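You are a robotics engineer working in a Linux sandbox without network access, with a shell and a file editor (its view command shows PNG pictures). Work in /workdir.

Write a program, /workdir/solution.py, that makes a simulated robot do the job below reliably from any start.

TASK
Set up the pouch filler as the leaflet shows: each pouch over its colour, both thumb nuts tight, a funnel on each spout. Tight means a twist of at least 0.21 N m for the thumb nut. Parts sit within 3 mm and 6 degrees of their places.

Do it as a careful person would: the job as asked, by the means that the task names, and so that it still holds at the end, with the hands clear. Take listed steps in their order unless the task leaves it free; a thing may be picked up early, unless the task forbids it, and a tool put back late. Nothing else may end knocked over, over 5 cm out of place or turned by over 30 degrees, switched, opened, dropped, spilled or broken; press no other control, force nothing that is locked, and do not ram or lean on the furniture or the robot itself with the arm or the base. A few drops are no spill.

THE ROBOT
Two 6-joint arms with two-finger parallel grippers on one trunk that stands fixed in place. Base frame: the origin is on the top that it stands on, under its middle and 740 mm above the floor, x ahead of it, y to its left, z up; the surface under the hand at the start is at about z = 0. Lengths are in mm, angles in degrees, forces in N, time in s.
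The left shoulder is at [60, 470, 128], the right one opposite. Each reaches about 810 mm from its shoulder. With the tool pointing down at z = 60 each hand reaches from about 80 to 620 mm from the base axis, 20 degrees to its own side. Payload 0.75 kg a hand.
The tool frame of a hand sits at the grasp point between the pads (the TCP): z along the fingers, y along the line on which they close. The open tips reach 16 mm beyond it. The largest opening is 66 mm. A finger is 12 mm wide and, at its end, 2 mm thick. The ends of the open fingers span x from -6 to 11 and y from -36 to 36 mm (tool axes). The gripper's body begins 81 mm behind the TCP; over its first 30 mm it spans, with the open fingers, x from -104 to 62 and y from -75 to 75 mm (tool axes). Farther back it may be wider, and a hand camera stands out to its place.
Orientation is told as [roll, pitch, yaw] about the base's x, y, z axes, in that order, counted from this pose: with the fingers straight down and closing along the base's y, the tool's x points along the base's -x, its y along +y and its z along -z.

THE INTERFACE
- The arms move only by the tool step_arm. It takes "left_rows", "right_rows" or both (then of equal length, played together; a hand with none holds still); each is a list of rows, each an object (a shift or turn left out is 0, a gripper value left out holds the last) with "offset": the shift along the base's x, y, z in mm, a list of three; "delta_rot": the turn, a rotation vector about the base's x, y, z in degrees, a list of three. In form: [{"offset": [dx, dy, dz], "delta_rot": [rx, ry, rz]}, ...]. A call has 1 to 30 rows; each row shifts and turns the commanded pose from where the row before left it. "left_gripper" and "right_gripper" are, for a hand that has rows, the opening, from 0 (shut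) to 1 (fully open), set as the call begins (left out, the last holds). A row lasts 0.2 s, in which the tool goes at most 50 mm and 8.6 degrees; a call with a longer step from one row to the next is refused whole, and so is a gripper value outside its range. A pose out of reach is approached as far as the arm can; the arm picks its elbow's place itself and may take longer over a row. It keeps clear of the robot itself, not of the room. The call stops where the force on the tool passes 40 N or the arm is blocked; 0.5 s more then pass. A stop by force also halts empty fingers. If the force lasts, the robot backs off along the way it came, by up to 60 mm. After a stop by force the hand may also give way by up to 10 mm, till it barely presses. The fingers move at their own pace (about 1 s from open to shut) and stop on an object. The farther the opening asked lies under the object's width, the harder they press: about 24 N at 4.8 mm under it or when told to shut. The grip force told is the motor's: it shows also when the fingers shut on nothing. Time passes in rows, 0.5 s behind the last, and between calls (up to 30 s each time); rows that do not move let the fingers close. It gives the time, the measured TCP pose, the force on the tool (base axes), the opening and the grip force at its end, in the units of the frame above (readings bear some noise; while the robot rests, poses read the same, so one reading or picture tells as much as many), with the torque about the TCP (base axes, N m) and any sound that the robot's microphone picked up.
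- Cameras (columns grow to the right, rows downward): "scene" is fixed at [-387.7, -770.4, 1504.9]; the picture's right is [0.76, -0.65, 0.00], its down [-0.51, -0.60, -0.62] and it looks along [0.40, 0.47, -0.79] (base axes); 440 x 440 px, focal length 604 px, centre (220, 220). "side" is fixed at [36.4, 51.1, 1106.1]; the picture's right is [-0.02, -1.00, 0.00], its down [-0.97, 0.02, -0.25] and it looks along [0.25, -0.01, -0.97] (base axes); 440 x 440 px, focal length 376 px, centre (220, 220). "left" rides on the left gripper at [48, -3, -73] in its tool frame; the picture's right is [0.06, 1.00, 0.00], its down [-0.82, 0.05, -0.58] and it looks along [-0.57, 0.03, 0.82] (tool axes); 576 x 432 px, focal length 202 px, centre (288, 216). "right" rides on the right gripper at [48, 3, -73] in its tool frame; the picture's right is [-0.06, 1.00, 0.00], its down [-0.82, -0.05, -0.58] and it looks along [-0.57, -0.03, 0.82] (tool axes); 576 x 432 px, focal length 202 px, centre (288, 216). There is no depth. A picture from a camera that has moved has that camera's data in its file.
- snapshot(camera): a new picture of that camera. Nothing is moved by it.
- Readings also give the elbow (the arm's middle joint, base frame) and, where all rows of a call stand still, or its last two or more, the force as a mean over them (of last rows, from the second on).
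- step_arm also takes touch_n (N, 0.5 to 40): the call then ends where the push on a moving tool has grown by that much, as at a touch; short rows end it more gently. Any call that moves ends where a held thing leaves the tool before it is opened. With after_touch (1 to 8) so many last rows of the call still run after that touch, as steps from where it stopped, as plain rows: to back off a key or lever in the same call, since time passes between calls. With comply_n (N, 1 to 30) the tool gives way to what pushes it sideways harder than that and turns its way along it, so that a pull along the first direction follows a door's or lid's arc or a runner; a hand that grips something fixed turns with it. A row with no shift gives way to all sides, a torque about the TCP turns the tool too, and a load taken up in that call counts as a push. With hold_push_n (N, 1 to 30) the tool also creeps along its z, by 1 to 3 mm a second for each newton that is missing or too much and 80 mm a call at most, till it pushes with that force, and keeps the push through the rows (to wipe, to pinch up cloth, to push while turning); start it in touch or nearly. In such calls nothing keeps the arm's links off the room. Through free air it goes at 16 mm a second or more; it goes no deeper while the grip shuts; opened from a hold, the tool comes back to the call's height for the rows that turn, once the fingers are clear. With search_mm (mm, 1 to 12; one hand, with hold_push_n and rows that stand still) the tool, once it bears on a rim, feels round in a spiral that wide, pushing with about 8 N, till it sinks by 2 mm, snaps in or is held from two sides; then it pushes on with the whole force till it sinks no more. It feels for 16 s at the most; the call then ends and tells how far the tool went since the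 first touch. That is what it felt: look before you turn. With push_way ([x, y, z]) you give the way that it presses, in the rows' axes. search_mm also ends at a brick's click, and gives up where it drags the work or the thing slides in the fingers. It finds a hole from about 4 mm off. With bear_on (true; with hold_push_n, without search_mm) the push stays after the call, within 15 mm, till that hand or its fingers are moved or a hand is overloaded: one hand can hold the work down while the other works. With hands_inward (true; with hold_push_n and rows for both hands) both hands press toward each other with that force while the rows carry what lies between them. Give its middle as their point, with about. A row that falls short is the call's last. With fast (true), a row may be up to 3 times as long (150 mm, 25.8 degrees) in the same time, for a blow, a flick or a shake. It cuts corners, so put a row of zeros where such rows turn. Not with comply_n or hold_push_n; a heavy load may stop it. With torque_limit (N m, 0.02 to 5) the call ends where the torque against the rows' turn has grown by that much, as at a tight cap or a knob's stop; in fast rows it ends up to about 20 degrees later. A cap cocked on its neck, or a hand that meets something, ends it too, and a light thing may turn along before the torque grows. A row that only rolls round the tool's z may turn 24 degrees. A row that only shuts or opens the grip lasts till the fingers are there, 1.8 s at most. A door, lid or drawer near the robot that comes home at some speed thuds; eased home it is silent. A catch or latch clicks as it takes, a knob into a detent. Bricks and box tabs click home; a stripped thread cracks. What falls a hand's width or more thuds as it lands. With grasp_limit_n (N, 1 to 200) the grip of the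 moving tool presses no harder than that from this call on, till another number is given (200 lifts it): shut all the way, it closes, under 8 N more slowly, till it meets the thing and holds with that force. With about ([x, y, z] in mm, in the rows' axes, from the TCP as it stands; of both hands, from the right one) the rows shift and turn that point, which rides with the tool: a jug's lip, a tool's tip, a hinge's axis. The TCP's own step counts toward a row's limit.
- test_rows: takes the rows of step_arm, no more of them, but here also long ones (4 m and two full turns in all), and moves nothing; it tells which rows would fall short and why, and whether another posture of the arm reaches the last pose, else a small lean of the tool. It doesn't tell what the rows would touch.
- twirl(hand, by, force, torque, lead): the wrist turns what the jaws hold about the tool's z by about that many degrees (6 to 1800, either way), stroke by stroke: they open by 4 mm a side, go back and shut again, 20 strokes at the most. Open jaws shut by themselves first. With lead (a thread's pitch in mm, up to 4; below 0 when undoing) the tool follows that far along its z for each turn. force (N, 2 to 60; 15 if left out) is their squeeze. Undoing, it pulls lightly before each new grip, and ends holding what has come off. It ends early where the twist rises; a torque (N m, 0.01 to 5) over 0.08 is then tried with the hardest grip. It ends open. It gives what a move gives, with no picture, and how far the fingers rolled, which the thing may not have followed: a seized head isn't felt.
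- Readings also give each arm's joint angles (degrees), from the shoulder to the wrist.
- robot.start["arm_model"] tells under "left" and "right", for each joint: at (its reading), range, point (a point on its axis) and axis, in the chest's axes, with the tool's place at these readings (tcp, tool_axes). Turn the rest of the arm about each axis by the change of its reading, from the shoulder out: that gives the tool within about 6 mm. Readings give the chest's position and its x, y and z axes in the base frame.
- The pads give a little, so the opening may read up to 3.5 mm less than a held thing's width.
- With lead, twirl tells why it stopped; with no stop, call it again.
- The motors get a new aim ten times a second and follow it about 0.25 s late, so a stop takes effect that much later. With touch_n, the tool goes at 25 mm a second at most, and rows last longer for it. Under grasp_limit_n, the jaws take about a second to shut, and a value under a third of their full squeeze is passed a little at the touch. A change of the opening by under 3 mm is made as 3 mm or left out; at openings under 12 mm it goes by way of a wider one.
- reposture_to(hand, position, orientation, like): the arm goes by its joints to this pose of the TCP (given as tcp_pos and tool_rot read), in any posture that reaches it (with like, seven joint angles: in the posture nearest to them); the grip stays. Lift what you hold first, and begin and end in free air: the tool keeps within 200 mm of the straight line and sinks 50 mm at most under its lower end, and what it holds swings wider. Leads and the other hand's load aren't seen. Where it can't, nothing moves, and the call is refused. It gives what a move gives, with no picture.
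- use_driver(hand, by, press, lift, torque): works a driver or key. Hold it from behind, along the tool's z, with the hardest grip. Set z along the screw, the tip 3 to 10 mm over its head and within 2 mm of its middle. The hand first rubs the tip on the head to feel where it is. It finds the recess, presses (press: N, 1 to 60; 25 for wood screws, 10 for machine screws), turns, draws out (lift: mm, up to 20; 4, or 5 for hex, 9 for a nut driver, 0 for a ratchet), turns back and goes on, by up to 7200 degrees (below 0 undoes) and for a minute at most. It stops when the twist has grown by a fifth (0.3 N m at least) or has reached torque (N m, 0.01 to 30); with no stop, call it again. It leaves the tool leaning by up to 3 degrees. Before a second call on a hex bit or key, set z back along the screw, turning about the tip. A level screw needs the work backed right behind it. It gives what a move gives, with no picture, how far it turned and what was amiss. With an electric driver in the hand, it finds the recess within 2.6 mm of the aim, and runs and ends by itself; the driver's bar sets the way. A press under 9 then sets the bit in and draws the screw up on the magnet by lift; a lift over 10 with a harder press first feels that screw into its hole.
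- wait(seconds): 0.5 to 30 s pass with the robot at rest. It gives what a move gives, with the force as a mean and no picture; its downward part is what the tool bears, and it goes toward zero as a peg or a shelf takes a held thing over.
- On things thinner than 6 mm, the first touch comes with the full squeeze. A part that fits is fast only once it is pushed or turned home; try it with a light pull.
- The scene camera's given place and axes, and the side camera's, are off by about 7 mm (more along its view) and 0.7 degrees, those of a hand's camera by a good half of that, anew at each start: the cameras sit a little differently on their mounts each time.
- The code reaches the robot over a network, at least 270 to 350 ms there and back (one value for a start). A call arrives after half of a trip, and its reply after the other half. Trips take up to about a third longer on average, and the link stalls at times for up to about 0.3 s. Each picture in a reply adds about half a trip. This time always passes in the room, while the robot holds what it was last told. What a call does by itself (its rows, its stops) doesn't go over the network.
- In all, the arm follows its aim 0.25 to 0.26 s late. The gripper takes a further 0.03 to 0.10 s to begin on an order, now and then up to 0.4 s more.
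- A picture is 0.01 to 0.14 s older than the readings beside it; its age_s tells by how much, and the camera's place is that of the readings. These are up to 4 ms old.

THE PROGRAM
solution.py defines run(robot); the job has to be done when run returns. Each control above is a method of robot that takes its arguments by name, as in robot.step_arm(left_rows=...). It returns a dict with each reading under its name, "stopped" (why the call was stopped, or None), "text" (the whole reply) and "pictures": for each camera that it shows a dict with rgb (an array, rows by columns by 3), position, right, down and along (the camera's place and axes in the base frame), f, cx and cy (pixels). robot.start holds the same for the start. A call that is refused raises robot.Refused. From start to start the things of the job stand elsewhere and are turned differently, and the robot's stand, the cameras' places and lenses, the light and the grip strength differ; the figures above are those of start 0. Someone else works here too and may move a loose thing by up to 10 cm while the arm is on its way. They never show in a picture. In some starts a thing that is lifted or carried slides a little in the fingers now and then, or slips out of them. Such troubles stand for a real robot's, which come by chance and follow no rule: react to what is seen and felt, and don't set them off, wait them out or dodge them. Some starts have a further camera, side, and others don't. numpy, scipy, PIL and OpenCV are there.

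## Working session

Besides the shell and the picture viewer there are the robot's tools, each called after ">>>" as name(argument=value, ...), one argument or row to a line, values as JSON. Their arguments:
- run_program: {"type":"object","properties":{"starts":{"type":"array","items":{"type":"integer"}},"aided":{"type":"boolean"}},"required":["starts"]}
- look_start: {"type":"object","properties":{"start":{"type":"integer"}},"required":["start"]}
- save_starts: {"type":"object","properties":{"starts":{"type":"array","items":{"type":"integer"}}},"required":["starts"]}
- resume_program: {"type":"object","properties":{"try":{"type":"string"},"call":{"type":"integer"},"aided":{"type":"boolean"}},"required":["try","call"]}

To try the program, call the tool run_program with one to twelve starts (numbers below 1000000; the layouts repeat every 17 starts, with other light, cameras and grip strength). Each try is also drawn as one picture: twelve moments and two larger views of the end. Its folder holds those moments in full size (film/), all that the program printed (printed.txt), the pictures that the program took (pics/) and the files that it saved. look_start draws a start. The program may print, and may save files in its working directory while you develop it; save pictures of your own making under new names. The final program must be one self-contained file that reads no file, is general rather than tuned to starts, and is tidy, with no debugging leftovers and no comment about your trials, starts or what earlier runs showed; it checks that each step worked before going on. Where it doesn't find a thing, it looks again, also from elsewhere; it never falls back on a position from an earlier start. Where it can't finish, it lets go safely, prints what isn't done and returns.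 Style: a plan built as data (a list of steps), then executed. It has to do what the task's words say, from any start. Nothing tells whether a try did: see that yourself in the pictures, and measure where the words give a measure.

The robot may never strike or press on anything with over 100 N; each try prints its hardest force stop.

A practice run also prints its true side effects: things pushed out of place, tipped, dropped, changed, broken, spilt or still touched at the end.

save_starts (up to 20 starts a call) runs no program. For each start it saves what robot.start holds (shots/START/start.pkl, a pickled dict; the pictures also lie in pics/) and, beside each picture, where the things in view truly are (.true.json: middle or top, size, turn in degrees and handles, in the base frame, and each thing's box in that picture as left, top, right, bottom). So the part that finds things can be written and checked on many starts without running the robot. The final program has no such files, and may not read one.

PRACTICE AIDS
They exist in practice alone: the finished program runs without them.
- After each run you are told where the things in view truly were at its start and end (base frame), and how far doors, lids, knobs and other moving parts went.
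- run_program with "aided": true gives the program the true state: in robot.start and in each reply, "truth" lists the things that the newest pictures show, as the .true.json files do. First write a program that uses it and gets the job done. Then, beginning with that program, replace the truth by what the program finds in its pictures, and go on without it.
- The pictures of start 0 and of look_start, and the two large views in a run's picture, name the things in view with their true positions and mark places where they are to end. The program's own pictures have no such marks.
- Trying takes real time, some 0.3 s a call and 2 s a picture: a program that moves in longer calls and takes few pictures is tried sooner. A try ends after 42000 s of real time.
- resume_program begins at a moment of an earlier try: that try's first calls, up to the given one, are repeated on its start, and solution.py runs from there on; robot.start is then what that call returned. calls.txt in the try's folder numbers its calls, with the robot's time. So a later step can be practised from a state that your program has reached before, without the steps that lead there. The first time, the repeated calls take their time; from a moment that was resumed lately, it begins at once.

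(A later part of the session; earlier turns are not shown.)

```bash
cd /workdir/dev; cat src/c_vision.py src/d_finding.py
```

```text
# ------------------------------------------------------------------------- pictures

def soft(values):
    return 1 / (1 + np.exp(-np.clip(values, -20, 20)))


def log_colours(rgb):
    """Brightness, and hue along magenta-green and along red-blue."""
    image = cv2.GaussianBlur(rgb.astype(np.float32), (0, 0), 0.7)
    red, green, blue = np.moveaxis(np.log(image + 8), -1, 0)
    return image.mean(2), red + blue - 2 * green, red - blue


def table_tone(pictures):
    """The table's brightness and hues to one camera: the commonest bright, greenish colour."""
    pixels = np.concatenate([np.stack(log_colours(p["rgb"]), -1)[:170:3, ::3].reshape(-1, 3)
                             for p in pictures])
    pixels = pixels[(pixels[:, 0] > 60) & (abs(pixels[:, 2]) < 0.6)]
    near = pixels[:, 1] < np.percentile(pixels[:, 1], 50)
    for _ in range(4):
        tone = np.median(pixels[near], 0)
        near = (abs(pixels[:, 1] - tone[1]) < 0.05) & (abs(pixels[:, 2] - tone[2]) < 0.15)
    return tone


def sample(image, pixels):
    maps = pixels.astype(np.float32)
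    return cv2.remap(image, maps[..., 0], maps[..., 1], cv2.INTER_LINEAR,
                     borderMode=cv2.BORDER_REPLICATE)


class View:
    """A hand camera's picture, sorted into colours, and where the camera was."""

    SPREAD = np.array([0.4, 0.4, 0.4, 0.08, 0.08, 0.08])

    def __init__(self, arm, picture, opening):
        self.arm, self.spread = arm, self.SPREAD
        self.joints = arm.solve(read_camera(picture) @ inv(arm.given_mount))
        self.focal, self.centre = picture["f"], np.array([picture["cx"], picture["cy"]]) - 0.5
        self.size = np.array(picture["rgb"].shape[1::-1])
        self.fingers = [Thing("finger", FINGERS[sign], shift(y=sign * opening / 2), arm)
                        for sign in FINGERS]
        grey, magenta, red = log_colours(picture["rgb"])
        magenta, red = magenta - arm.tone[1], red - arm.tone[2]
        table = soft((0.09 - abs(magenta)) / 0.02) * soft((0.25 - abs(red)) / 0.04)
        lit = (table > 0.8) & (grey > 40)
        light = grey / (np.percentile(grey[lit], 60) if lit.sum() > 3000 else arm.tone[0])
        dark = soft((0.34 - light) / 0.025)
        colours = {"table": table * (1 - dark),
                   "pale": soft((magenta - 0.08) / 0.018) * soft((0.33 - abs(red)) / 0.04) * (1 - dark),
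                   "dark": dark * soft((0.5 - abs(red)) / 0.06) * soft((magenta + 0.3) / 0.06),
                   "blue": soft((-red - 0.6) / 0.08), "brass": soft((red - 0.7) / 0.08),
                   "kale": soft((-magenta - 0.24) / 0.05),
                   "carrot": soft((red - 0.62) / 0.07) * soft((magenta + 0.15) / 0.05) * (1 - dark)}
        colours["white"] = colours["pale"] * soft((light - 0.87) / 0.03)
        self.colours = {name: (255 * share).astype(np.uint8) for name, share in colours.items()}
        self.image = np.dstack([picture["rgb"], 128 + np.clip(magenta, -0.5, 0.5) * grey]).astype(np.uint8)
        self.locate(np.zeros(6))

    def locate(self, error):
        """Puts the hand this far from where the readings and the arm's errors put it."""
        self.error, self.frames = error, self.arm.true_frames(self.joints)
        self.tool = nudged(self.frames[-1], error)
        self.camera = self.tool @ self.arm.mount

    def pose_of(self, thing):
        return self.tool @ thing.pose if thing.bearer else thing.pose

    def project(self, points):
        local = (points - self.camera[:3, 3]) @ self.camera[:3, :3]
        depth = local[..., 2]
        return local[..., :2] / np.maximum(depth, 1)[..., None] * self.focal + self.centre, depth

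    def open_area(self, things=()):
        """A mask of the picture's part that neither the gripper nor these things cover."""
        mask = np.full(self.size[::-1], 255, np.uint8)
        for thing in [*self.fingers, *things]:
            for piece in thing.shape.pieces:
                pixels, depth = self.project(carry(self.pose_of(thing), piece))
                if thing.bearer or depth.min() > 10:
                    cv2.fillConvexPoly(mask, cv2.convexHull(pixels.astype(np.int32)), 0)
        mask[-25:] = 0
        return cv2.erode(mask, np.ones((9, 9)))

    def share(self, colour, pixels):
        return sample(self.colours[colour], pixels) / 255

    def outline(self, thing, others):
        """The thing's edge samples that stand out in this picture, and their outward normals."""
        pose, eye, shape = self.pose_of(thing), self.camera[:3, 3], thing.shape
        points, stretch = carry(pose, shape.samples[:, 0]), shape.samples[:, 1] @ pose[:3, :3].T
        faces = np.moveaxis(shape.samples[:, 2:] @ inv(pose[:3, :3]), 1, 0)
        facing = [((eye - points) * face).sum(1) > 0 for face in faces]
        pixels, depth = self.project(points)
        shown = (facing[0] != facing[1]) & (depth > 15)
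        shown &= (pixels > 4).all(1) & (pixels < self.size - (5, 25)).all(1)
        index = np.flatnonzero(shown)
        for other in [thing] + [t for t in self.fingers + others if t is not thing]:
            if len(index) and other.bearer in (None, self.arm):
                back = inv(self.pose_of(other))
                local_eye, local = carry(back, eye[None])[0], carry(back, points[index])
                miss = norm(np.cross(unit(local - local_eye), other.shape.middle - local_eye), axis=1)
                if other is thing:
                    hidden = shape.hides(local_eye, local, -0.05, shape.colours[index])
                    index = index[~hidden | shape.in_hole[index]]
                elif miss.min() < other.shape.radius + 2:
                    index = index[~other.shape.hides(local_eye, local, 1.5, shape.colours[index])]
        points, pixels = points[index], pixels[index]
        along = (self.project(points + stretch[index] / 100)[0] - pixels) * 100
        normals = unit(along[:, ::-1] * (-1, 1))
        outward = faces[0][index] + faces[1][index]
        normals *= np.sign(((self.project(points + outward / 100)[0] - pixels) * normals).sum(1))[:, None]
        return points, pixels, normals, np.minimum(norm(along, axis=1) / 5, 1), shape.colours[index]

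    def match(self, thing, others, reach):
        """Looks for the thing's outline within reach pixels of where it is expected."""
        points, pixels, normals, weights, colours = self.outline(thing, others)
        if not len(points):
            return None
        steps = np.arange(-np.ceil(reach) - 4.5, np.ceil(reach) + 2.6, 0.5)
        lines = pixels[:, None] + steps[:, None] * normals[:, None]
        own = np.zeros(lines.shape[:2])
        for colour in set(colours):
            own[colours == colour] = self.share(colour, lines[colours == colour])
        values = sample(self.image, lines).astype(float)
        slope = np.pad(norm(values[:, 2:] - values[:, :-2], axis=2), ((0, 0), (1, 1)))
        inside = np.maximum.reduce([own[:, :-14], own[:, 4:-10], own[:, 6:-8]])
        border = np.pad(inside * (1 - own[:, 14:]), ((0, 0), (9, 5)))
        best = np.argmax(slope * border * np.exp(-0.5 * (steps / reach)**2), 1).clip(5, len(steps) - 6)
        rows, around = np.arange(len(best)), np.arange(-3, 4)
        peak = slope[rows[:, None], best[:, None] + around]
        peak = np.maximum(peak - peak.max(1, keepdims=True) / 2, 1e-9)
        offsets = steps[best] + (peak @ around) / peak.sum(1) / 2
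        found = (border[rows, best] > 0.4) & (slope[rows, best] > 5)
        return Match(points, pixels + normals * offsets[:, None], normals, weights, found, offsets)


Match = namedtuple("Match", "points pixels normals weights found offsets")


# ---------------------------------------------------------- fitting poses to pictures

def twists(axes, origin):
    """How points move, as (shift at the base origin, turn), under shifts along and turns about axes."""
    turns = np.radians(axes.T)
    return np.block([[axes, np.cross(origin, turns).T], [np.zeros((3, 3)), turns.T]])


def camera_twists(view):
    """The camera's motion under each of its arm's errors."""
    axes = np.radians([f[:3, axis] * sign for f, axis, sign
                       in zip(view.frames, (Z, Y, Y, X, Y, X), view.arm.signs)])
    joints = np.c_[np.cross([f[:3, 3] for f in view.frames[:6]], axes), axes].T
    return np.c_[joints, np.eye(6, 3), twists(view.tool[:3, :3], view.camera[:3, 3])]


def adjust(views, scene, spreads, reaches, fixed=(), arms=(), steady=False, offset=0.0):
    """Moves things, views and arm errors till the outlines lie on the pictures' edges.

    spreads tells how far each free thing may be off, along and about its pivot's axes, and
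    the search begins offset spreads away. The fixed things only serve to locate the
    cameras, which steady keeps where they are.
    """
    spreads = {**spreads, **{view: view.spread for view in views if not steady},
               **{arm: arm.SPREAD for arm in arms}}
    ends = np.cumsum([len(spread) for spread in spreads.values()])
    where = {owner: np.arange(end - len(spreads[owner]), end) for owner, end in zip(spreads, ends)}
    stiffness = np.concatenate(list(spreads.values())).astype(float)**-2
    guesses = {thing: (thing.pivot, thing.pose) for thing in spreads if isinstance(thing, Thing)}

    def place_things():
        for free, (pivot, guess) in guesses.items():
            free.pose = pivot @ nudged(np.eye(4), free.error) @ inv(pivot) @ guess

    for thing in guesses:
        thing.error = offset * spreads[thing]
    place_things()
    for reach in reaches:
        matches = []
        for view in views:
            for thing in [*guesses, *fixed, *(view.fingers if view.arm in arms else ())]:
                match = view.match(thing, scene, reach) if thing.bearer in (None, view.arm) else None
                if match and match.found.any():
                    match = Match(*[column[match.found] for column in match])
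                    matches.append((view, thing, carry(inv(view.pose_of(thing)), match.points), match))
        for scale in (reach / 2, reach / 4, reach / 6):
            normal = np.diag(stiffness)
            slope = stiffness * np.concatenate([owner.error for owner in spreads])
            for view, thing, local, match in matches:
                pose = view.pose_of(thing)
                points = carry(pose, local)
                pixels, depth = view.project(points)
                misses = ((pixels - match.pixels) * match.normals).sum(1)
                pull = np.c_[match.normals * view.focal, -((pixels - view.centre) * match.normals).sum(1)]
                pull = pull @ view.camera[:3, :3].T / depth[:, None]
                parts = {}
                if thing in where:
                    pivot = (view.tool if thing.bearer else np.eye(4)) @ guesses[thing][0]
                    parts[thing] = twists(pivot[:3, :3], pivot[:3, 3] + pivot[:3, :3] @ thing.error[:3])
                if view.arm in where:
                    parts[view.arm] = -camera_twists(view) * (np.arange(15) >= 9 * bool(thing.bearer))
                if view in where and not thing.bearer:
                    parts[view] = -twists(np.eye(3), view.tool[:3, 3])
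                if parts:
                    index = np.concatenate([where[owner] for owner in parts])
                    rows = np.c_[pull, np.cross(points, pull)] @ np.hstack(list(parts.values()))
                    noise = max(scale, 0.4 * thing.shape.rough)
                    weighted = rows.T * match.weights / (noise**2 + misses**2)
                    normal[np.ix_(index, index)] += weighted @ rows
                    slope[index] += weighted @ misses
            step = np.linalg.solve(normal, -slope)
            for owner in spreads:
                owner.error = owner.error + step[where[owner]]
            place_things()
            for view in () if steady else views:
                view.locate(view.error)


def support(views, scene, thing, pixels=1.3):
    """The share of the thing's visible outline that the pictures bear out, and that outline's size."""
    met = seen = 0.0
    for view in views:
        match = view.match(thing, scene, pixels + 0.2 + thing.shape.rough)
        if match:
            near = np.maximum(thing.shape.rough * view.focal / view.project(match.points)[1], pixels)
            met += match.weights[match.found & (abs(match.offsets) < near)].sum()
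            seen += match.weights.sum()
    return met / (seen + 1), seen


def refit(views, scene, thing, spread, good=0.7, tries=16):
    """Fits one thing from ever other first guesses till its support is good; gives the best support."""
    guess, random, results = thing.pose, np.random.default_rng(0), []
    for attempt in range(tries):
        thing.pose = guess
        adjust(views, scene, {thing: spread}, (12, 7, 4, 2.5), steady=True,
               offset=random.uniform(-2, 2, 6) * (attempt > 0))
        share, size = support(views, scene, thing)
        results.append((share - 0.01 * norm(thing.error / spread), size, thing.pose))
        if share > good or size < 5 and not attempt:
            break
    share, size, thing.pose = max(results, key=lambda result: result[0])
    return share, size


def follow(views, scene, thing, spread, enough, gain):
    """Moves a thing that has too little support, if another pose has clearly more; tells whether."""
    before, kept = thing.pose, support(views, scene, thing)[0]
    if kept < enough:
        share, size = refit(views, scene, thing, spread, max(enough, kept + gain) + 0.05)
        if share < kept + gain or size < 8:
            thing.pose = before
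        print("   follow %s %.2f>%.2f" % (thing.name, kept, share), thing.error.round(1) if thing.pose is not before else "kept")  #D
    return thing.pose is not before


# ------------------------------------------------------------------- finding things

CELL = 4.0
GRID = np.stack(np.meshgrid(np.arange(-40, 860, CELL), np.arange(-660, 780, CELL), indexing="ij"), -1)
LEVELS = np.array([8.0, 17, 30, 42, 54, 74, 94])
SHOWN = 0.45
UPRIGHT = np.array([20, 20, 2, 0.02, 0.02, 15])
TUMBLED = np.array([20, 20, 10, 12, 12, 15])


def spread_of(thing):
    return UPRIGHT if tilt_of(thing.pose) < 0.3 else TUMBLED


def top_view(view, image, z):
    """The image laid onto the grid at height z, and how sharp it is there."""
    corner = np.array([[CELL, 0, GRID[0, 0, 0]], [0, CELL, GRID[0, 0, 1]], [0, 0, z], [0, 0, 1]])
    lens = np.array([[view.focal, 0, view.centre[0]], [0, view.focal, view.centre[1]], [0, 0, 1]])
    warp = (lens @ inv(view.camera)[:3] @ corner)[:, [1, 0, 2]]
    laid = cv2.warpPerspective(image, warp, GRID.shape[1::-1], flags=cv2.INTER_LINEAR | cv2.WARP_INVERSE_MAP)
    rows, columns = np.ogrid[:GRID.shape[0], :GRID.shape[1]]
    depth = (warp[2, 0] * columns + warp[2, 1] * rows + warp[2, 2]).astype(np.float32)
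    return laid.astype(np.float32) / 255, (depth > 20) * (200 / np.maximum(depth, 200))**2


def evidence(views, colour, levels, known=()):
    """For each level and cell: 1 where all pictures show the colour, -1 where they see through it.

    The parts of the pictures that the known things cover do not count.
    """
    votes, weights = np.zeros((2, len(levels)) + GRID.shape[:2], np.float32)
    for view in views:
        image = np.dstack([view.colours[colour], view.colours["table"], view.open_area(known)])
        for k, z in enumerate(levels):
            laid, sharpness = top_view(view, image, z)
            weight = sharpness * laid[..., 2]
            votes[k] += weight * (laid[..., 0] - 2 * laid[..., 1])
            weights[k] += weight
    return np.clip(votes / (weights + 0.02), -1, 1)


def stencil(shape, pose, levels):
    """Weights that reward the shape's cross-sections and penalise a fringe around them."""
    half = int(norm(carry(pose, shape.corners)[:, :2], axis=1).max() / CELL) + 4
    steps = CELL * np.arange(-half, half + 1)
    points = np.stack(np.meshgrid(steps, steps, levels, indexing="ij"), -1)
    outside = np.moveaxis(shape.distance(carry(inv(pose), points)), -1, 0)
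    inside = outside < 0
    covered = np.minimum.accumulate(outside[::-1])[::-1]
    fringe = (covered > 1) & (covered < 11) & (inside.sum((1, 2)) > 0)[:, None, None]
    return (inside / inside.sum() - 0.6 * fringe / fringe.sum()).astype(np.float32)


def guesses(views, shape, allowed, most, least=0.4):
    """The likeliest poses of a shape that rests on the table with its middle in an allowed cell."""
    levels = LEVELS[LEVELS < shape.pieces[0][:, 2].max()]
    layers = evidence(views, shape.colour, levels)
    results = []
    for rest in shape.rests:
        rest = shift(*-carry(rest, shape.middle[None])[0, :2]) @ rest
        poses = shape.headings(rest, min(20, 800 / shape.radius))
        scores = np.array([sum(cv2.filter2D(layer, -1, weights, borderType=cv2.BORDER_CONSTANT)
                               for layer, weights in zip(layers, stencil(shape, pose, levels))
                               if weights.any()) for pose in poses])
        best = np.where(allowed, scores.max(0), -1)
        for _ in range(most):
            cell = np.unravel_index(best.argmax(), best.shape)
            if best[cell] > least:
                results.append((best[cell], shift(*GRID[cell]) @ poses[scores[:, cell[0], cell[1]].argmax()]))
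            best[norm(GRID - GRID[cell], axis=-1) < 0.5 * shape.radius] = -1
    return [pose for _, pose in sorted(results, key=lambda result: -result[0])]


def tumbles(views, scene, shape, origin):
    """Likely poses, of any turn and height, for a shape that has fallen from the origin pose."""
    step, random = 8.0, np.random.default_rng(len(views))
    levels = np.arange(-step, 200, step)
    known = [thing for thing in scene if thing.shape.colour == shape.colour]
    layers = evidence(views, shape.colour, levels, known)
    layers[0] = -1
    points = random.uniform(-1, 1, (3000, 3)) * (shape.corners.max(0) - shape.middle + 12)
    outside = shape.distance(points + shape.middle)
    inner, fringe = points[outside < 0][:60], points[(outside > 3) & (outside < 12)][:60]

    def scores(poses):
        cells = (carry(poses, np.r_[inner, fringe]) - (*GRID[0, 0], -step)) / (CELL, CELL, step)
        values = map_coordinates(layers, np.moveaxis(cells, -1, 0)[[Z, X, Y]], order=1, mode="nearest")
        return values[:, :len(inner)].mean(1) - 0.6 * values[:, len(inner):].mean(1)

    start = origin @ shift(*shape.middle)
    steps = random.normal(size=(12000, 6)) * (90, 90, 0, 100, 100, 100) * random.random((12000, 1))
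    steps[:, Z] = -random.random(12000) * start[Z, 3]
    poses = nudged(start, steps)
    straight_down = poses[norm(steps[:, [0, 1, 3, 4, 5]], axis=1).argsort()[:12]]
    poses = poses[scores(poses).argsort()[-120:]]
    for size in np.geomspace(12, 2, 120):
        others = nudged(poses, random.normal(size=(len(poses), 6)) * size * np.repeat([1, 70 / shape.radius], 3))
        poses = np.where((scores(others) > scores(poses))[:, None, None], others, poses)
    return list(np.r_[poses[scores(poses).argsort()[::-2][:40]], straight_down] @ shift(*-shape.middle))


def overlap(thing, other):
    """Whether the thing's core lies inside the other thing."""
    core = carry(thing.pose, (thing.shape.corners + thing.shape.middle) / 2)
    inside = other.shape.distance(carry(inv(other.pose), core)) < 0
    return inside.mean() > 0.2


def find(views, scene, name, shape, count, poses):
    """Up to count things of this shape, near these poses, that the pictures show and the scene lacks."""
    scored = []
    for pose in poses:
        thing = Thing(name, shape, pose)
        adjust(views, scene, {thing: spread_of(thing)}, (8, 5, 3, 2), steady=True)
        share, size = support(views, scene, thing)
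        if share > SHOWN and size > 5 and carry(thing.pose, shape.corners)[:, Z].min() > -3 - shape.rough:
            scored.append(((share - SHOWN) * size, thing))
    trace_find(scored)  #D
    found, twins = [], [thing for thing in scene if thing.shape is shape]
    for _, thing in sorted(scored, key=lambda item: -item[0]):
        if len(found) < count and not any(overlap(thing, other) for other in found + twins):
            found.append(thing)
    return found


def footprint(things, margin):
    """The cells that lie under these things or within margin of them."""
    mask = np.zeros(GRID.shape[:2], np.uint8)
    for thing in things:
        cells = (carry(thing.pose, thing.shape.corners)[:, 1::-1] - GRID[0, 0, ::-1]) / CELL
        cv2.fillConvexPoly(mask, cv2.convexHull(cells.round().astype(np.int32)), 1)
    return distances(mask) <= margin


def distances(mask):
    """For each cell, how far it is to the nearest cell of the mask."""
    return cv2.distanceTransform((mask == 0).astype(np.uint8), cv2.DIST_L2, 5).clip(0, 999) * CELL


class Room:
    """The walls behind and beside the table, the leaflets before them, and unknown clutter."""

    TRUNK, CLUTTER_HIGH, LEAFLET_HIGH, LEAFLET_DEEP = 45, 112, 265, 193

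    def __init__(self, views):
        _, labels, sizes, _ = cv2.connectedComponentsWithStats(self.note_bare(views).astype(np.uint8))
        table = labels == 1 + sizes[1:, cv2.CC_STAT_AREA].argmax()
        self.back = GRID[table.sum(1) > 12, 0, 0].max()
        self.side = GRID[0, table.sum(0) > 25, 1].max()
        self.clutter = np.full(GRID.shape[:2], 999.0)
        self.leaflets = list(self.find_leaflets(table))

    def note_bare(self, views):
        """Notes where most pictures show the bare table; gives the cells where any does."""
        best, votes, weights = np.zeros((3,) + GRID.shape[:2], np.float32)
        for view in views:
            laid, sharpness = top_view(view, np.dstack([view.colours["table"], view.open_area()]), 0)
            weight = sharpness * laid[..., 1]
            best = np.maximum(best, laid[..., 0] * (weight > 0.08))
            votes += weight * laid[..., 0]
            weights += weight
        self.bare = votes > 0.45 * weights + 0.01
        return best > 0.7

    def find_leaflets(self, table):
        """A leaflet leans back from where the table ends well short of the wall."""
        ys, ends = GRID[0, :, 1], np.where(table, GRID[..., 0], 0).max(0)
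        short = (ends < self.back - 90) & (ends > self.back - 300)
        for columns in np.split(np.arange(len(ys)), np.flatnonzero(np.diff(short)) + 1):
            if short[columns[0]] and len(columns) > 20:
                slope, foot = siegelslopes(ends[columns], ys[columns])
                corners = [(foot + slope * y + x, y, z) for y in ys[columns[[0, -1]]] + (-8, 8) for x, z
                           in ((0, 0), (self.LEAFLET_DEEP, 0), (self.LEAFLET_DEEP, self.LEAFLET_HIGH))]
                yield Thing("leaflet", Shape(("pale", np.array(corners))), np.eye(4))

    def within(self, margin):
        return (GRID[..., 0] < self.back - margin) & (GRID[..., 1] < self.side - margin)

    def note_clutter(self, scene):
        self.bare |= footprint(scene, 28)
        rest = cv2.morphologyEx((~self.bare & self.within(25)).astype(np.uint8), cv2.MORPH_OPEN,
                                np.ones((6, 6)))
        self.clutter = distances(rest)
```

```bash
cd /workdir/dev; cat src/f_motion.py src/g_bench.py
```

```text
# --------------------------------------------------------------------------- moving

class Trouble(Exception):
    """A step did not go as planned and has to be taken up afresh."""


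class Arm(Chain):
    """Moves one arm.

    aim is the pose that it was last told, in terms of its readings; the soft joints rest
    SAG away from it, give or take half their PLAY. slip is what the newest picture showed
    the tool to be off from where the readings put it.
    """

    SAG = np.array([0, -0.8, -0.55, 0, 0, 0])
    PLAY = np.array([0.3, 1.2, 0.4, 0.25, 0.3, 0.25])

    def __init__(self, robot, hand):
        self.robot, self.hand = robot, hand
        self.aim = read_tool(robot.start, hand)
        super().__init__(1 if hand == "left" else -1,
                         inv(self.aim) @ read_camera(robot.start["pictures"][hand]))
        self.heading, self.slip = np.zeros(6), np.zeros(6)
        self.tone = self.held = None
        self.note(robot.start)

    def note(self, reading):
        self.reading, self.opening = reading, reading[self.hand + "_gripper_width"]
        self.joints = self.solve(read_tool(reading, self.hand))

    @property
    def tool(self):
        return nudged(self.true_tool(self.joints), self.slip)

    def joints_at(self, goal):
        joints = self.joints_for(nudged(goal, -self.slip))
        if np.isnan(joints).any():
            raise Trouble("a pose is out of reach")
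        return joints

    def call(self, control, **arguments):
        try:
            self.note(control(**arguments))
        except self.robot.Refused as refusal:
            raise Trouble(str(refusal)) from None

    def play(self, poses, opening=None, **options):
        """Plays the poses as rows; tells whether a torque_limit ended them."""
        if opening is not None:
            options[self.hand + "_gripper"] = float(np.clip(opening / 66, 0, 1))
        for first in range(0, len(poses), 30):
            part = [self.aim, *poses[first:first + 30]]
            steps = [gap(a, b).tolist() for a, b in zip(part, part[1:])]
            rows = [{"offset": step[:3], "delta_rot": step[3:]} for step in steps]
            self.call(self.robot.step_arm, **{self.hand + "_rows": rows}, **options)
            self.aim = part[-1]
            why = self.reading["stopped"]
            if why:
                self.forget_aim()
                if "torque_limit" in options and "torque" in why:
                    return True
                raise Trouble(why)
        return False

    def steer(self, waypoints, pace, rest=1, **options):
        """Moves the aim through joint waypoints at up to pace mm a row, easing in and out."""
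        path = np.array([self.solve(self.aim), *waypoints])
        if np.isnan(path).any():
            raise Trouble("a pose is out of reach")
        fine = np.concatenate([np.linspace(a, b, 25) for a, b in zip(path, path[1:])])
        tools = self.frames(fine)[-1]
        turned = Rotation.from_matrix(tools[1:, :3, :3] @ tools[:-1, :3, :3].transpose(0, 2, 1)).magnitude()
        rows = np.maximum(norm(np.diff(tools[:, :3, 3], axis=0), axis=1) / pace, np.degrees(turned) / 7)
        done = np.r_[0, np.cumsum(rows + 1e-9)]
        count = int(done[-1]) + 1
        marks = np.cumsum([0.4] + [1] * count + [0.4]) if count > 1 else np.ones(1)
        joints = np.array([np.interp(marks / marks[-1] * done[-1], done, q) for q in fine.T]).T
        last = path[-1] - path[-2]
        self.heading = np.where(abs(last) > 0.02, np.sign(last), self.heading)
        poses = list(self.frames(joints)[-1])
        self.play(poses + poses[-1:] * rest, **options)

    def go(self, joints, pace=40.0, **options):
        """A free move to these joint readings."""
        self.steer([joints + self.SAG + self.PLAY / 2 * np.sign(joints - self.joints)], pace, **options)

    def reach(self, goal, pace=10.0, **options):
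        """A short move to a true tool pose that makes up for the joints' lag and play."""
        change = self.joints_at(goal) - self.joints
        change[abs(change) < 0.1 * self.PLAY] = 0
        change += self.PLAY / 2 * (np.sign(change) - self.heading) * (change != 0)
        self.steer([self.solve(self.aim) + change], pace, **options)

    def settle(self, goal, within, tries):
        """Reaches for the goal till the pads, or the held thing's foot, are close; gives the miss."""
        points = carry(self.held.pose, self.held.shape.feet) if self.held else PAD[None]
        for attempt in range(tries):
            self.reach(goal)
            misses = carry(self.tool, points) - carry(goal, points)
            miss = norm(misses * (1, 1, 0.5 if self.held else 1), axis=1).max()
            if miss < within * (1 + attempt / 4):
                break
        return miss

    def relax(self):
        """Sets the aim where the arm presses on nothing."""
        self.steer([self.joints + self.SAG], 10)
        self.heading = np.zeros(6)

    def rise(self, *heights):
        """Draws the tool straight up by way of these heights, as far as the arm reaches."""
        for goal in [shift(z=height) @ self.tool for height in heights]:
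            if leeway(self.joints_for(goal)).min() > -8:
                self.reach(goal)

    def press(self, force, **options):
        """Lowers the tool till it bears with this force, then takes the force off."""
        self.call(self.robot.step_arm, **{self.hand + "_rows": [{"offset": [0, 0, 0]}] * 8},
                  hold_push_n=force, push_way=[0, 0, -1], **options)
        self.forget_aim()

    def roll(self, degrees, pace, **options):
        """Turns the last joint alone; above 0 is the way that a screw goes in."""
        angles = np.linspace(0, degrees, int(np.ceil(abs(degrees) / pace)) + 1)[1:]
        return self.play(list(self.aim @ spin(Z, angles)), **options)

    @property
    def rolled(self):
        return self.joints[5] * self.signs[5]

    @property
    def twist(self):
        """The torque with which the hand turns a screw in, in N m."""
        return -read_tool(self.reading, self.hand)[:3, 2] @ self.reading[self.hand + "_wrist_torque"]

    def grip(self, opening, **options):
        self.play([self.aim] * 3, opening, **options)

    def bears(self, name):
        """Whether this part still keeps the shut fingers apart."""
        return self.opening > 0.3 * PARTS[name].width

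    def forget_aim(self):
        """Sets the aim anew after a stop or a control that moves it by itself."""
        self.aim = self.frames(self.joints + self.SAG)[-1]
        turn = Rotation.from_matrix((self.aim @ inv(FINGERS_DOWN))[:3, :3]).as_euler("xyz", degrees=True)
        self.call(self.robot.reposture_to, hand=self.hand, position=self.aim[:3, 3].tolist(),
                  orientation=turn.tolist(), like=self.reading[self.hand + "_joint angles"])
        self.heading = np.zeros(6)

    def picture(self):
        return self.robot.snapshot(camera=self.hand)["pictures"][self.hand]


def hand_pose(x, y, z, yaw=0.0, tilt=0.0, bearing=0.0):
    """Fingers down, turned by yaw, then tilted so that they point toward the bearing."""
    return shift(x, y, z) @ spin(Z, bearing) @ spin(Y, -tilt) @ spin(Z, yaw - bearing) @ FINGERS_DOWN


PARK = (330, 400, 300, 0, 0, 0)
SURVEY = [(330, 300, 300, -20, 0, 0), (330, 140, 260, 0, 0, 0), (410, 200, 300, 0, 25, 0),
          (400, 380, 300, 60, 15, 40), (360, 370, 320, 95, 0, 0), (330, 200, 230, 60, 20, 10),
          (190, 160, 300, 0, 0, 0), (340, 60, 240, -45, 35, -70), (260, 110, 280, -90, 0, 0),
          (220, 190, 280, -185, 0, 0), (400, 150, 260, -150, 15, -120), (390, 330, 300, -90, 0, 0)]


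def station(arm, numbers):
    """The joint readings for a pose that is given for the left arm, mirrored for the right."""
    return arm.solve(hand_pose(*np.multiply(numbers, (1, arm.side, 1, arm.side, 1, arm.side))))


# ------------------------------------------------------- keeping track of the things

FLAT = np.array([20, 20, 0.05, 0.02, 0.02, 10])
IN_HAND = np.array([3, 0.7, 3, 1.5, 6, 8])
STANDING = np.array([6, 6, 0.6, 0.02, 0.02, 5])
LYING = np.array([6, 6, 1.5, 5, 5, 5])
UPSET = np.array([6, 6, 5, 7, 7, 7])
IN_SEAT = np.array([0.8, 0.8, 3, 3, 3, 0.5])
ON_STUD = np.array([0.5, 0.5, 3, 1, 1, 12])
LOCAL = np.array([2, 2, 2, 0.3, 0.3, 0.3])
KINDS = {"stand": (STAND, 1), "holder": (HOLDER, 1),
         **{name: (part.shape, part.count) for name, part in PARTS.items()}}


def doubt_of(thing):
    """How far a thing that has been seen may be off."""
    return STANDING if tilt_of(thing.pose) < 1 else LYING


def least_support(thing):
    """What the pictures have to bear out; a long thing keeps half its outline when it slides along."""
    return 0.63 if thing.shape.long else 0.42


def alike(shape, pose):
    """The poses in which the shape looks, and works, as in this one."""
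    return pose @ turns(shape.period if shape.period > 45 else 1)


def closest(poses, pose):
    return poses[(poses[:, :3, :3] * pose[:3, :3]).sum((1, 2)).argmax()]


def sits_at(thing, target, sideways, turned, high=4.0):
    """Whether the thing is this near the target and not above it; a nut may have gone on down."""
    miss = gap(closest(alike(thing.shape, target), thing.pose), thing.pose)
    height = carry(inv(target) @ thing.pose, thing.shape.feet)[:, Z].max()
    return norm(miss[:2]) < sideways and norm(miss[3:]) < turned and -10 < height < high


class Bench:
    """Both arms, and where the things are. seated holds the poses of parts relative to the stand."""

    def __init__(self, robot):
        self.robot = robot
        self.arms = [Arm(robot, hand) for hand in ("left", "right")]
        self.scene, self.seated, self.last_seen = [], {}, {}
        self.room = self.stand = self.busy = None
        self.tours = 0

    @property
    def things(self):
        """The scene without the leaflets."""
        return [thing for thing in self.scene if thing.name in KINDS]

    @property
    def planner(self):
        return Planner(self.room, self.scene)

    def loose(self, name):
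        return [thing for thing in self.scene if thing.name == name and thing not in self.seated]

    def travel(self, arm, joints, opening=None):
        """Takes the arm to these joint readings, around what stands in the way."""
        if self.busy not in (None, arm):
            self.park()
        self.busy = arm
        way = [joints]
        if self.room:
            hand = hand_balls(max(arm.opening, opening or 0), arm.held)
            way = self.planner.route(arm, arm.joints, joints, hand)
            if way is None:
                raise Trouble("no free way was found for the %s arm" % arm.hand)
        for waypoint in way:
            if waypoint is way[-1] or abs(waypoint - arm.joints).max() > 1:
                arm.go(waypoint, 25 if arm.held else 40, opening=opening)

    def park(self):
        if self.busy:
            self.travel(self.busy, station(self.busy, PARK))
        self.busy = None

    def tour(self):
        """Pictures of the whole table from both hands; each tour takes them from other places."""
        views, random = [], np.random.default_rng(self.tours)
        for arm in self.arms:
            pictures, arm.slip = [], np.zeros(6)
            for numbers in SURVEY:
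                joints = station(arm, numbers + random.uniform(-1, 1, 6) * (25, 25, 0, 20, 0, 0))
                if not self.tours or leeway(joints).min() < 0:
                    joints = station(arm, numbers)
                self.travel(arm, joints, 66)
                pictures.append(arm.picture())
            if arm.tone is None:
                arm.tone = table_tone(pictures)
            views += [View(arm, picture, arm.opening) for picture in pictures]
        self.tours += 1
        return views

    def views_of(self, pose):
        """Pictures of one place from all sides."""
        views = []
        for arm in self.arms[::-1]:
            for joints in self.planner.viewpoints(arm, *pose[:2, 3]):
                self.travel(arm, joints, 66)
                arm.slip = np.zeros(6)
                views.append(self.look(arm))
        return views

    def first_survey(self):
        """Tours the table till everything that the job needs has been found; gives the pictures."""
        for arm in self.arms:
            arm.forget_aim()
            arm.go(station(arm, PARK), opening=66)
        views = []
        for _ in range(4):
            views += self.tour()
            if self.calibrate(views):
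                self.interpret(views)
            else:
                views, self.scene, self.room = [], [], None
            if not any(self.lacking(name) for name in ("stand", *PARTS)):
                break
        self.note_stand()
        return views

    def calibrate(self, views):
        """Finds the arms' errors from where the bridge seems to lie in each picture; tells whether they fit."""
        for arm in self.arms:
            arm.error = np.zeros(15)
        for view in views:
            view.locate(np.zeros(6))
        seeming = {view: pose for view in views for pose in guesses([view], BRIDGE, True, 1, 0.3)}
        if not seeming:
            return False
        poses = np.array(list(seeming.values()))
        apart = norm(poses[:, None, :2, 3] - poses[:, :2, 3], axis=-1)
        central = apart.sum(1).argmin()
        bridge = Thing("bridge", BRIDGE, poses[central])
        self.scene = [bridge]
        showing = [view for view, distance in zip(seeming, apart[central]) if distance < 260]
        for view in showing:
            correction = closest(alike(BRIDGE, bridge.pose), seeming[view]) @ inv(seeming[view])
            view.locate(gap(view.tool, correction @ view.tool))
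        adjust(showing, self.scene, {bridge: FLAT}, (14, 14, 10), arms=self.arms)
        adjust(views, self.scene, {bridge: FLAT}, (14, 10, 6, 4), arms=self.arms)
        return all(support([view for view in views if view.arm is arm], self.scene, bridge)[0] > 0.7
                   and norm(arm.error[6:9]) < 14 for arm in self.arms)

    def interpret(self, views):
        """Finds the room and the things in the first pictures, and refines the arms' errors by them."""
        self.room = Room(views)
        self.scene += self.room.leaflets
        for names, reaches in (("stand", "rack", "holder"), (5, 3, 2)), (PARTS, (3, 2, 2)):
            for name in names:
                self.complete(views, name)
            spreads = {thing: FLAT if thing.shape.long else spread_of(thing) for thing in self.things}
            adjust(views, self.scene, spreads, reaches, arms=self.arms)
        self.room.note_clutter(self.scene)

    def lacking(self, name):
        return KINDS[name][1] - sum(thing.name == name for thing in self.scene)

    def likely_poses(self, views, name, most, least=0.4):
        """Where on the table a further thing of this kind may be."""
        shape = KINDS[name][0]
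        taken = footprint([thing for thing in self.scene if thing.shape.colour == shape.colour], 0)
        return guesses(views, shape, self.room.within(15) & ~taken, most, least)

    def complete(self, views, name, poses=()):
        """Looks for the things of this kind that the scene lacks, on the table and near the poses."""
        count = self.lacking(name)
        if count:
            poses = [*self.likely_poses(views, name, count + 3), *poses]
            self.scene += find(views, self.scene, name, KINDS[name][0], count, poses)

    def survey_again(self):
        """Looks the whole table over, to learn what has moved and to find what is lost."""
        views = self.tour()
        if self.stand in self.scene and refit(views, self.scene, self.stand, FLAT)[0] < 0.6:
            self.forget(self.stand)
        self.complete(views, "stand", [self.stand.pose])
        self.note_stand()
        self.review(views)
        self.complete(views, "holder")
        for name in filter(self.lacking, PARTS):
            origin = self.last_seen[name] if name in self.last_seen else self.likely_poses(views, name, 1, -1)[0]
            closer = views + self.views_of(origin)
            self.complete(closer, name, tumbles(closer, self.scene, PARTS[name].shape, origin))
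        self.room.note_bare(views)
        self.room.note_clutter(self.scene)
        trace_scene(self)  #D

    def review(self, views):
        """Follows the things that have shifted, and forgets those that are gone."""
        for thing in [thing for thing in self.things if thing is not self.stand]:
            before = thing.pose
            if thing not in self.seated:
                refit(views, self.scene, thing, doubt_of(thing), tries=1)
            elif follow(views, self.scene, thing, UPSET, 0.5, 0.2):
                self.note_seated(thing)
                if not sits_at(thing, before, 3.5, 6):
                    del self.seated[thing]
            share, size = support(views, self.scene, thing)
            trace_survey(thing, share, size)  #D
            if share < (0.2 if thing in self.seated else least_support(thing)) and size > 10:
                self.forget(thing)

    def note_stand(self):
        """Lets the stand's x axis point to the robot's left, and the seated parts follow it."""
        if self.lacking("stand"):
            raise Trouble("the stand was not found")
        self.stand, = self.loose("stand")
        if self.stand.pose[1, 0] < 0:
            self.stand.pose = self.stand.pose @ spin(Z, 180)
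        for thing, pose in self.seated.items():
            thing.pose = self.stand.pose @ pose

    def note_seated(self, thing):
        self.seated[thing] = inv(self.stand.pose) @ thing.pose

    def forget(self, thing):
        self.last_seen[thing.name] = thing.bearer.tool @ thing.pose if thing.bearer else thing.pose
        self.scene.remove(thing)
        self.seated.pop(thing, None)

    def look(self, arm, thing=None, spread=None):
        """Takes a picture and fits the hand's pose to it, with its load or with the given thing."""
        view = View(arm, arm.picture(), arm.opening)
        view.spread = LOCAL
        view.locate(arm.slip)
        if arm.held:
            self.check_hold(view, arm.held)
        fixed = [other for other in self.things if other is not thing and not other.bearer]
        spreads, guess = {thing: spread} if thing else {}, thing and thing.pose
        adjust([view], self.scene, spreads, (6, 4, 2.5, 2), fixed)
        if thing and support([view], self.scene, thing)[0] < 0.7:
            thing.pose = guess
            refit([view], self.scene, thing, spread, tries=8)
            follow([view], self.scene, thing, UPSET, 0.5, 0.2)
        arm.joints, arm.slip = view.joints, view.error
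        trace(self, view, thing, arm.held)  #D
        return view

    def confirm(self, view, things, complaint, least=0.42):
        """Raises Trouble if the picture speaks against these things' poses."""
        shares, sizes = np.transpose([support([view], self.scene, thing, 2.5) for thing in things])
        if shares @ sizes < least * sizes.sum() - 1:
            raise Trouble(complaint)

    def check_hold(self, view, thing):
        """Follows a thing that has slid in the fingers; a held pouch's outline is too vague for that."""
        if not view.arm.bears(thing.name):
            raise Trouble("the %s has left the fingers" % thing.name)
        if thing.name not in POUCHES:
            follow([view], self.scene, thing, IN_HAND, 0.8, 0.12)
```

```bash
cd /workdir/dev; cat src/h_skills.py src/i_run.py
```

```text
# --------------------------------------------------------------- picking and placing

TWIST_AIM, TWIST_ENOUGH = 0.3, 0.24


def above(pose, height):
    return shift(z=height) @ pose


def goal_for(move, target):
    """The tool pose next to the planned one that brings the held thing to the target."""
    return closest(alike(move.thing.shape, target) @ inv(move.thing.pose), move.place)


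def approach(bench, arm, thing, grasp):
    """Brings the open fingers to a pose in the thing's frame, checking on the way that it is still there."""
    bench.travel(arm, arm.joints_at(above(thing.pose @ grasp, HOVER)), PARTS[thing.name].opening)
    for height, within in (HOVER, 2.5), (27, 2), (15, 1.2):
        arm.settle(above(thing.pose @ grasp, height), within, 2)
        bench.confirm(bench.look(arm, thing, doubt_of(thing)), [thing],
                      "the %s is no longer where it was seen" % thing.name, least_support(thing))
    arm.reach(above(thing.pose @ grasp, 6))
    if arm.settle(thing.pose @ grasp, 1.25, 5) > 5:
        raise Trouble("the fingers did not get around the " + thing.name)


def clasp(arm, name):
    """Shuts the fingers; tells whether they have the part where it is to be held."""
    arm.grip(0, grasp_limit_n=PARTS[name].squeeze)
    arm.grip(0)
    return -5 < arm.opening - PARTS[name].width < 4


def pick(bench, move):
    """Takes up the move's thing."""
    arm, thing = move.arm, move.thing
    grasp = inv(thing.pose) @ move.pick
    for _ in range(2):
        approach(bench, arm, thing, grasp)
        if clasp(arm, thing.name) and gap(thing.pose @ grasp, arm.tool)[Z] < 3.5:
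            break
        print("  missed", arm.opening, gap(thing.pose @ grasp, arm.tool)[:3].round(1))  #D
        let_go(arm, thing.name)
    else:
        raise Trouble("the fingers missed the " + thing.name)
    print("  gripped", arm.opening, gap(thing.pose @ grasp, arm.tool)[:3].round(1), arm.reading[arm.hand + "_finger_force"])  #D
    thing.pose, thing.bearer = inv(arm.tool) @ thing.pose, arm
    thing.pose = shift(y=-(thing.pose @ grasp @ shift(*PAD))[Y, 3]) @ thing.pose
    arm.held = thing
    arm.rise(15, HOVER)
    bench.look(arm)


def let_go(arm, name):
    """Opens the hand and draws it up a little."""
    if arm.held:
        arm.held.pose, arm.held.bearer, arm.held = arm.tool @ arm.held.pose, None, None
    arm.grip(min(PARTS[name].width + 14, 66))
    arm.rise(8, 17, 28)


def put_down(bench, move):
    """Sets the held thing on the table at the move's target."""
    arm, thing = move.arm, move.thing
    bench.travel(arm, arm.joints_at(above(goal_for(move, move.target), 40)))
    bench.look(arm)
    for height in (20, 9, 2):
        arm.reach(above(goal_for(move, move.target), height))
    arm.press(3)
    let_go(arm, thing.name)
    thing.pose = closest(alike(thing.shape, move.target), thing.pose)
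    bench.confirm(bench.look(arm, thing, doubt_of(thing)), [thing],
                  "the %s did not stay where it was set down" % thing.name)
    arm.rise(HOVER - 28)


def is_caught(arm):
    """Whether the held part stays put when the hand tries to shift it sideways."""
    start = arm.tool
    moved = []
    for step in (4, -4):
        arm.reach(shift(y=step) @ start)
        moved.append(arm.tool[Y, 3])
    arm.relax()
    print(" wiggle %.1f" % (moved[0] - moved[1]), end="")  #D
    return moved[0] - moved[1] < 2


def insert(arm, goal, depth):
    """Lowers the held part into a seat whose mouth is depth above the goal; tells whether it went in.

    A pouch is let down without a push, which would shift it in its wide pocket.
    """
    def say(tag):  #D
        print("    " + tag, gap(goal, arm.tool)[:3].round(1), end="")  #D
    arm.settle(above(goal, depth + 5), 1.2 if arm.held.name in POUCHES else 0.9, 5)
    say("over")  #D
    for height in np.linspace(depth, 4, int(depth / 11) + 2):
        arm.reach(above(goal, height))
        blocked = gap(goal, arm.tool)[Z] > height + 5
        if blocked:
            break
    say("z%.0f" % height)  #D
    if arm.held.name in POUCHES:
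        return not blocked and arm.settle(above(goal, 2), 0.9, 6) < 4
    arm.press(6)
    bearing = gap(goal, arm.tool)[Z]
    say("press")  #D
    if bearing < 3 and (arm.held.name != "nut" or is_caught(arm)):
        return True
    arm.press(6, search_mm=6)
    height = gap(goal, arm.tool)[Z]
    say("search")  #D
    if arm.held.name == "nut":
        return (height < 4 or height < bearing - 2.5) and is_caught(arm)
    return height < 7


def seat(bench, move, depth):
    """Sets the held part into its seat on the stand and lets go of it."""
    arm, thing, entry = move.arm, move.thing, PARTS[move.thing.name].entry
    bench.travel(arm, arm.joints_at(above(goal_for(move, move.target), entry)))
    for _ in range(3):
        for height in (entry, depth + 12):
            arm.settle(above(goal_for(move, move.target), height), 3, 2)
            view = bench.look(arm)
            bench.confirm(view, [bench.stand, *bench.seated], "the stand is no longer where it was seen")
        went_in = insert(arm, goal_for(move, move.target), depth)
        print("  end", gap(goal_for(move, move.target), arm.tool).round(1))  #D
        if went_in:
            let_go(arm, thing.name)
            return
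        arm.rise(10, 20)
    raise Trouble("the %s did not go into its seat" % thing.name)


def measure(bench, arm, thing, target):
    """Measures a part that the hand has just left at the target, and draws the hand up."""
    target = thing.pose = closest(alike(thing.shape, target), thing.pose)
    spread = STANDING if thing.name in POUCHES else ON_STUD if thing.name == "nut" else IN_SEAT
    view = bench.look(arm, thing, spread)
    print("  result", gap(target, thing.pose).round(1))  #D
    bench.confirm(view, [thing], "the %s is not in its seat" % thing.name)
    arm.rise(HOVER - 28)


def snug_up(arm, idle):
    """Turns a nut that has met its seat on in small steps; gives the twist that it then has borne."""
    opening, twists = arm.opening, [0.0]
    while len(twists) < 10:
        arm.roll(2, 2)
        twists.append(arm.twist - idle)
        if np.mean(twists[-2:]) > TWIST_AIM or arm.opening > opening + 0.6:
            break
    print("  twists", np.round(twists, 2), "idle %.2f" % idle, arm.opening - opening)  #D
    return np.convolve(twists, [0.5, 0.5]).max()


def screw_down(arm):
    """Turns the nut between the open fingers stroke by stroke till it is tight."""
    idle = []
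    for _ in range(14):
        arm.roll(-45 * int((arm.rolled + 166) / 45), 23)
        if not clasp(arm, "nut"):
            raise Trouble("the fingers missed the nut")
        if not arm.roll(min(142 - arm.rolled, 270), 9, torque_limit=0.15):
            idle.append(arm.twist)
        elif snug_up(arm, np.clip(np.median(idle or [0.04]), 0, 0.12)) > TWIST_ENOUGH:
            print("  strokes", len(idle))  #D
            return arm.relax()
        arm.relax()
        arm.grip(PARTS["nut"].opening)
    raise Trouble("the nut did not get tight")


# ------------------------------------------------------------------------- the plan

class Seat:
    """The step that seats a part at a pose on the stand; the seat's mouth is depth above it."""

    def __init__(self, name, at, depth):
        self.name, self.at, self.depth = name, at, depth
        self.words = "seating the %s at %+.0f mm along the stand" % (name, at[X, 3])
        self.thing, self.tries = None, 0

    def done(self, bench):
        return self.thing in bench.seated

    def advance(self, bench, plan):
        if self.accept(bench):
            return
        move, final = next_move(bench, plan, self)
        print("STEP" if final else "RELAY", move.thing.name, move.arm.hand, "%.1f" % move.cost, move.pick[:2, 3].round(), move.place[:2, 3].round(), "lean %.0f>%.0f" % (180 - tilt_of(move.pick), 180 - tilt_of(move.place)), "tilt %.0f>%.0f" % (tilt_of(move.thing.pose), tilt_of(move.target)))  #D
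        pick(bench, move)
        if not final:
            return put_down(bench, move)
        seat(bench, move, self.depth)
        measure(bench, move.arm, move.thing, move.target)
        self.accept(bench)
        self.tries += 1

    def accept(self, bench):
        """Notes a part that sits in the seat. A pouch stands free there; the seat locates the others."""
        target, free = bench.stand.pose @ self.at, self.name in POUCHES
        limits = np.array([2, 3.5]) * min(1 + 0.13 * self.tries, 1.4) if free else (3, 4.5)
        for thing in bench.loose(self.name):
            if sits_at(thing, target, *limits):
                if not free:
                    thing.pose = closest(alike(thing.shape, target), thing.pose)
                self.thing = thing
                bench.note_seated(thing)
        return self.done(bench)


class Tighten:
    """The step that screws the nut of an earlier step down to a pose on the stand."""

    name = None

    def __init__(self, seating, at):
        self.seating, self.at, self.thing = seating, at, None
        self.words = "tightening the nut at %+.0f mm along the stand" % at[X, 3]

    def done(self, bench):
        return self.thing in bench.seated

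    def advance(self, bench, plan):
        nut, target = self.seating.thing, bench.stand.pose @ self.at
        move = bench.planner.move(bench.arms, nut, nut.pose)
        if not move:
            raise Trouble("no way to the nut was found")
        print("TIGHTEN", move.arm.hand)  #D
        approach(bench, move.arm, nut, inv(nut.pose) @ above(move.pick, target[Z, 3] + 1 - nut.pose[Z, 3]))
        screw_down(move.arm)
        let_go(move.arm, "nut")
        measure(bench, move.arm, nut, target)
        if sits_at(nut, target, 3, 6, 2.8):
            self.thing, nut.pose = nut, closest(alike(NUT, target), nut.pose)
        bench.note_seated(nut)


class Inspect:
    """The step that checks from all sides that the seated parts are still in their places."""

    name, words = None, "checking the finished filler"

    def __init__(self):
        self.checked = None

    def done(self, bench):
        return self.checked == set(bench.seated)

    def advance(self, bench, plan):
        seated = set(bench.seated)
        bench.review(bench.views_of(bench.stand.pose))
        if seated != set(bench.seated):
            raise Trouble("a part has left its seat")
        self.checked = seated


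def slot_colours(views, stand):
    """Reads the strips on the stand's side: which pouch belongs over each slot."""
    greenness = np.zeros(len(SLOTS_X))
    for view, side in itertools.product(views, (-1, 1)):
        points = carry(stand.pose, np.array([[(x + dx, 65.5 * side, 7) for dx in (-15, 0, 15)] for x in SLOTS_X]))
        pixels, depth = view.project(points)
        facing = side * (view.camera[:3, 3] - stand.pose[:3, 3]) @ stand.pose[:3, 1] > 100
        shown = facing & (depth > 20) & (pixels > 0).all(-1) & (pixels < view.size).all(-1)
        greenness += (shown * (view.share("kale", pixels) - view.share("carrot", pixels))).sum(1)
    print("greenness", greenness)  #D
    return ["kale" if rank < 2 else "carrot" for rank in np.argsort(np.argsort(-greenness))]


def make_plan(colours):
    """The leaflet's steps, in its order."""
    bridge_top = POST_SHOULDER + BRIDGE_THICK
    plan = [Seat("rack", shift(z=8), 6)]
    plan += [Seat(colour, shift(x, 0, 12) @ spin(Z, 90), 36) for colour in POUCHES
             for x, marked in zip(SLOTS_X[::-1], colours[::-1]) if marked == colour]
    plan.append(Seat("bridge", shift(z=POST_SHOULDER), POST_TOP - POST_SHOULDER))
    for x in (POST_X, -POST_X):
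        plan.append(Seat("nut", shift(x, 0, POST_TOP - 4.6), 4.6))
        plan.append(Tighten(plan[-1], shift(x, 0, bridge_top)))
    plan += [Seat("funnel", shift(x, 0, bridge_top - 9.5), 11) for x in SLOTS_X]
    return plan + [Inspect()]


def best_move(bench, later, things, target):
    """The next move that gets one of the things to the target, and whether it ends there.

    later is the planner for the scene in which the part is to be seated.
    """
    direct = cheapest(later.move(bench.arms, thing, target) for thing in things)
    if direct and direct.cost < 5:
        return direct, True
    relay = cheapest(bench.planner.relay(bench.arms, thing, later.without(thing), target) for thing in things)
    if direct and not (relay and relay.cost < direct.cost - 1.5):
        return direct, True
    return relay, False


def early_move(bench, plan):
    """Thinks the plan through; gives a move for a part that the earlier ones would shut in."""
    later, spoken_for = bench.planner, []
    for step in plan:
        things = [thing for thing in bench.loose(step.name) if thing not in spoken_for]
        if step.done(bench) or not things:
            continue
        target = bench.stand.pose @ step.at
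        if step.name in ("bridge", "nut"):
            move, final = best_move(bench, later, things, target)
            if move and not final:
                return move
        else:
            move = cheapest(later.move(bench.arms, thing, target) for thing in things)
        thing = move.thing if move else things[0]
        spoken_for.append(thing)
        later = Planner(bench.room, later.without(thing).things + [Thing(thing.name, thing.shape, target)])
    return None


def strays(bench):
    """The parts that are on the stand but not seated, from the top down."""
    things = [thing for name in PARTS for thing in bench.loose(name)
              if (abs(carry(inv(bench.stand.pose), thing.middle[None])[0, :2]) < (175, 72)).all()]
    return sorted(things, key=lambda thing: -carry(thing.pose, thing.shape.corners)[:, Z].max())


def neighbours(bench, thing):
    """The loose parts that may keep the hand from a thing, the nearest first."""
    others = [other for name in PARTS for other in bench.loose(name) if other is not thing]
    reach = {other: other.shape.distance(carry(inv(other.pose), thing.middle[None]))[0] for other in others}
    return sorted((other for other in others if reach[other] < 130), key=reach.get)


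def next_move(bench, plan, step):
    """The next move toward seating the step's part, and whether it ends in the seat."""
    planner, things, target = bench.planner, bench.loose(step.name), bench.stand.pose @ step.at
    if not things:
        raise Trouble("no loose %s was found" % step.name)
    for stray in strays(bench):
        move, final = best_move(bench, planner, [stray], target) if stray in things else (None, False)
        move = move or planner.relay(bench.arms, stray, planner.without(stray))
        if move:
            return move, final
    move, final = early_move(bench, plan) if step is plan[0] else None, False
    if not move:
        move, final = best_move(bench, planner, things, target)
    if move:
        return move, final
    for thing in things + neighbours(bench, things[0]):
        move = planner.relay(bench.arms, thing, planner.without(thing))
        if move:
            return move, False
    raise Trouble("no way to take the %s was found" % step.name)


def free_hand(bench):
    """Takes the working hand up out of whatever it was doing, and sets its load on the table."""
    arm = bench.busy
    if not arm:
        return
    if arm.held and not arm.bears(arm.held.name):
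        bench.forget(arm.held)
        arm.held = None
    if not arm.held:
        arm.relax()
        arm.grip(min(arm.opening + 14, 66))
    arm.rise(8, 22, HOVER)
    if arm.held:
        put_down(bench, bench.planner.set_aside(arm, bench.planner))


def execute(bench, plan):
    """Works through the plan; after trouble it looks the table over again and takes the step up afresh."""
    rounds, shaken = Counter(), False
    while True:
        step = next((step for step in plan if not step.done(bench)), None)
        if not shaken: checkpoint(bench, plan)  #D
        rounds[step] += 1
        if step is None or rounds[step] > 20:
            return
        try:
            if shaken:
                free_hand(bench)
                bench.survey_again()
                shaken = False
                if rounds[step] > 12: return  #D
            else:
                step.advance(bench, plan)
        except Trouble as trouble:
            print("Trouble in %s: %s" % (step.words, trouble))
            shaken = True


def clear_hands(bench):
    """Leaves the hands empty and away from the work."""
    for _ in range(3):
        try:
            free_hand(bench)
            bench.park()
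            break
        except Trouble as trouble:
            print("Trouble in clearing the hands:", trouble)


def read_job(bench):
    """Surveys the table and makes the plan for the colours that the stand is marked with."""
    views = bench.first_survey()
    trace_scene(bench)  #D
    return make_plan(slot_colours(views, bench.stand))


def run(robot):
    bench = Bench(robot)
    if RESUME: return execute(*restore(bench))  #D
    try:
        plan = read_job(bench)
    except Trouble as trouble:
        print("Not done: the whole job, since", trouble)
        return
    execute(bench, plan)
    clear_hands(bench)
    for step in plan:
        if not step.done(bench):
            print("Not done:", step.words)
```

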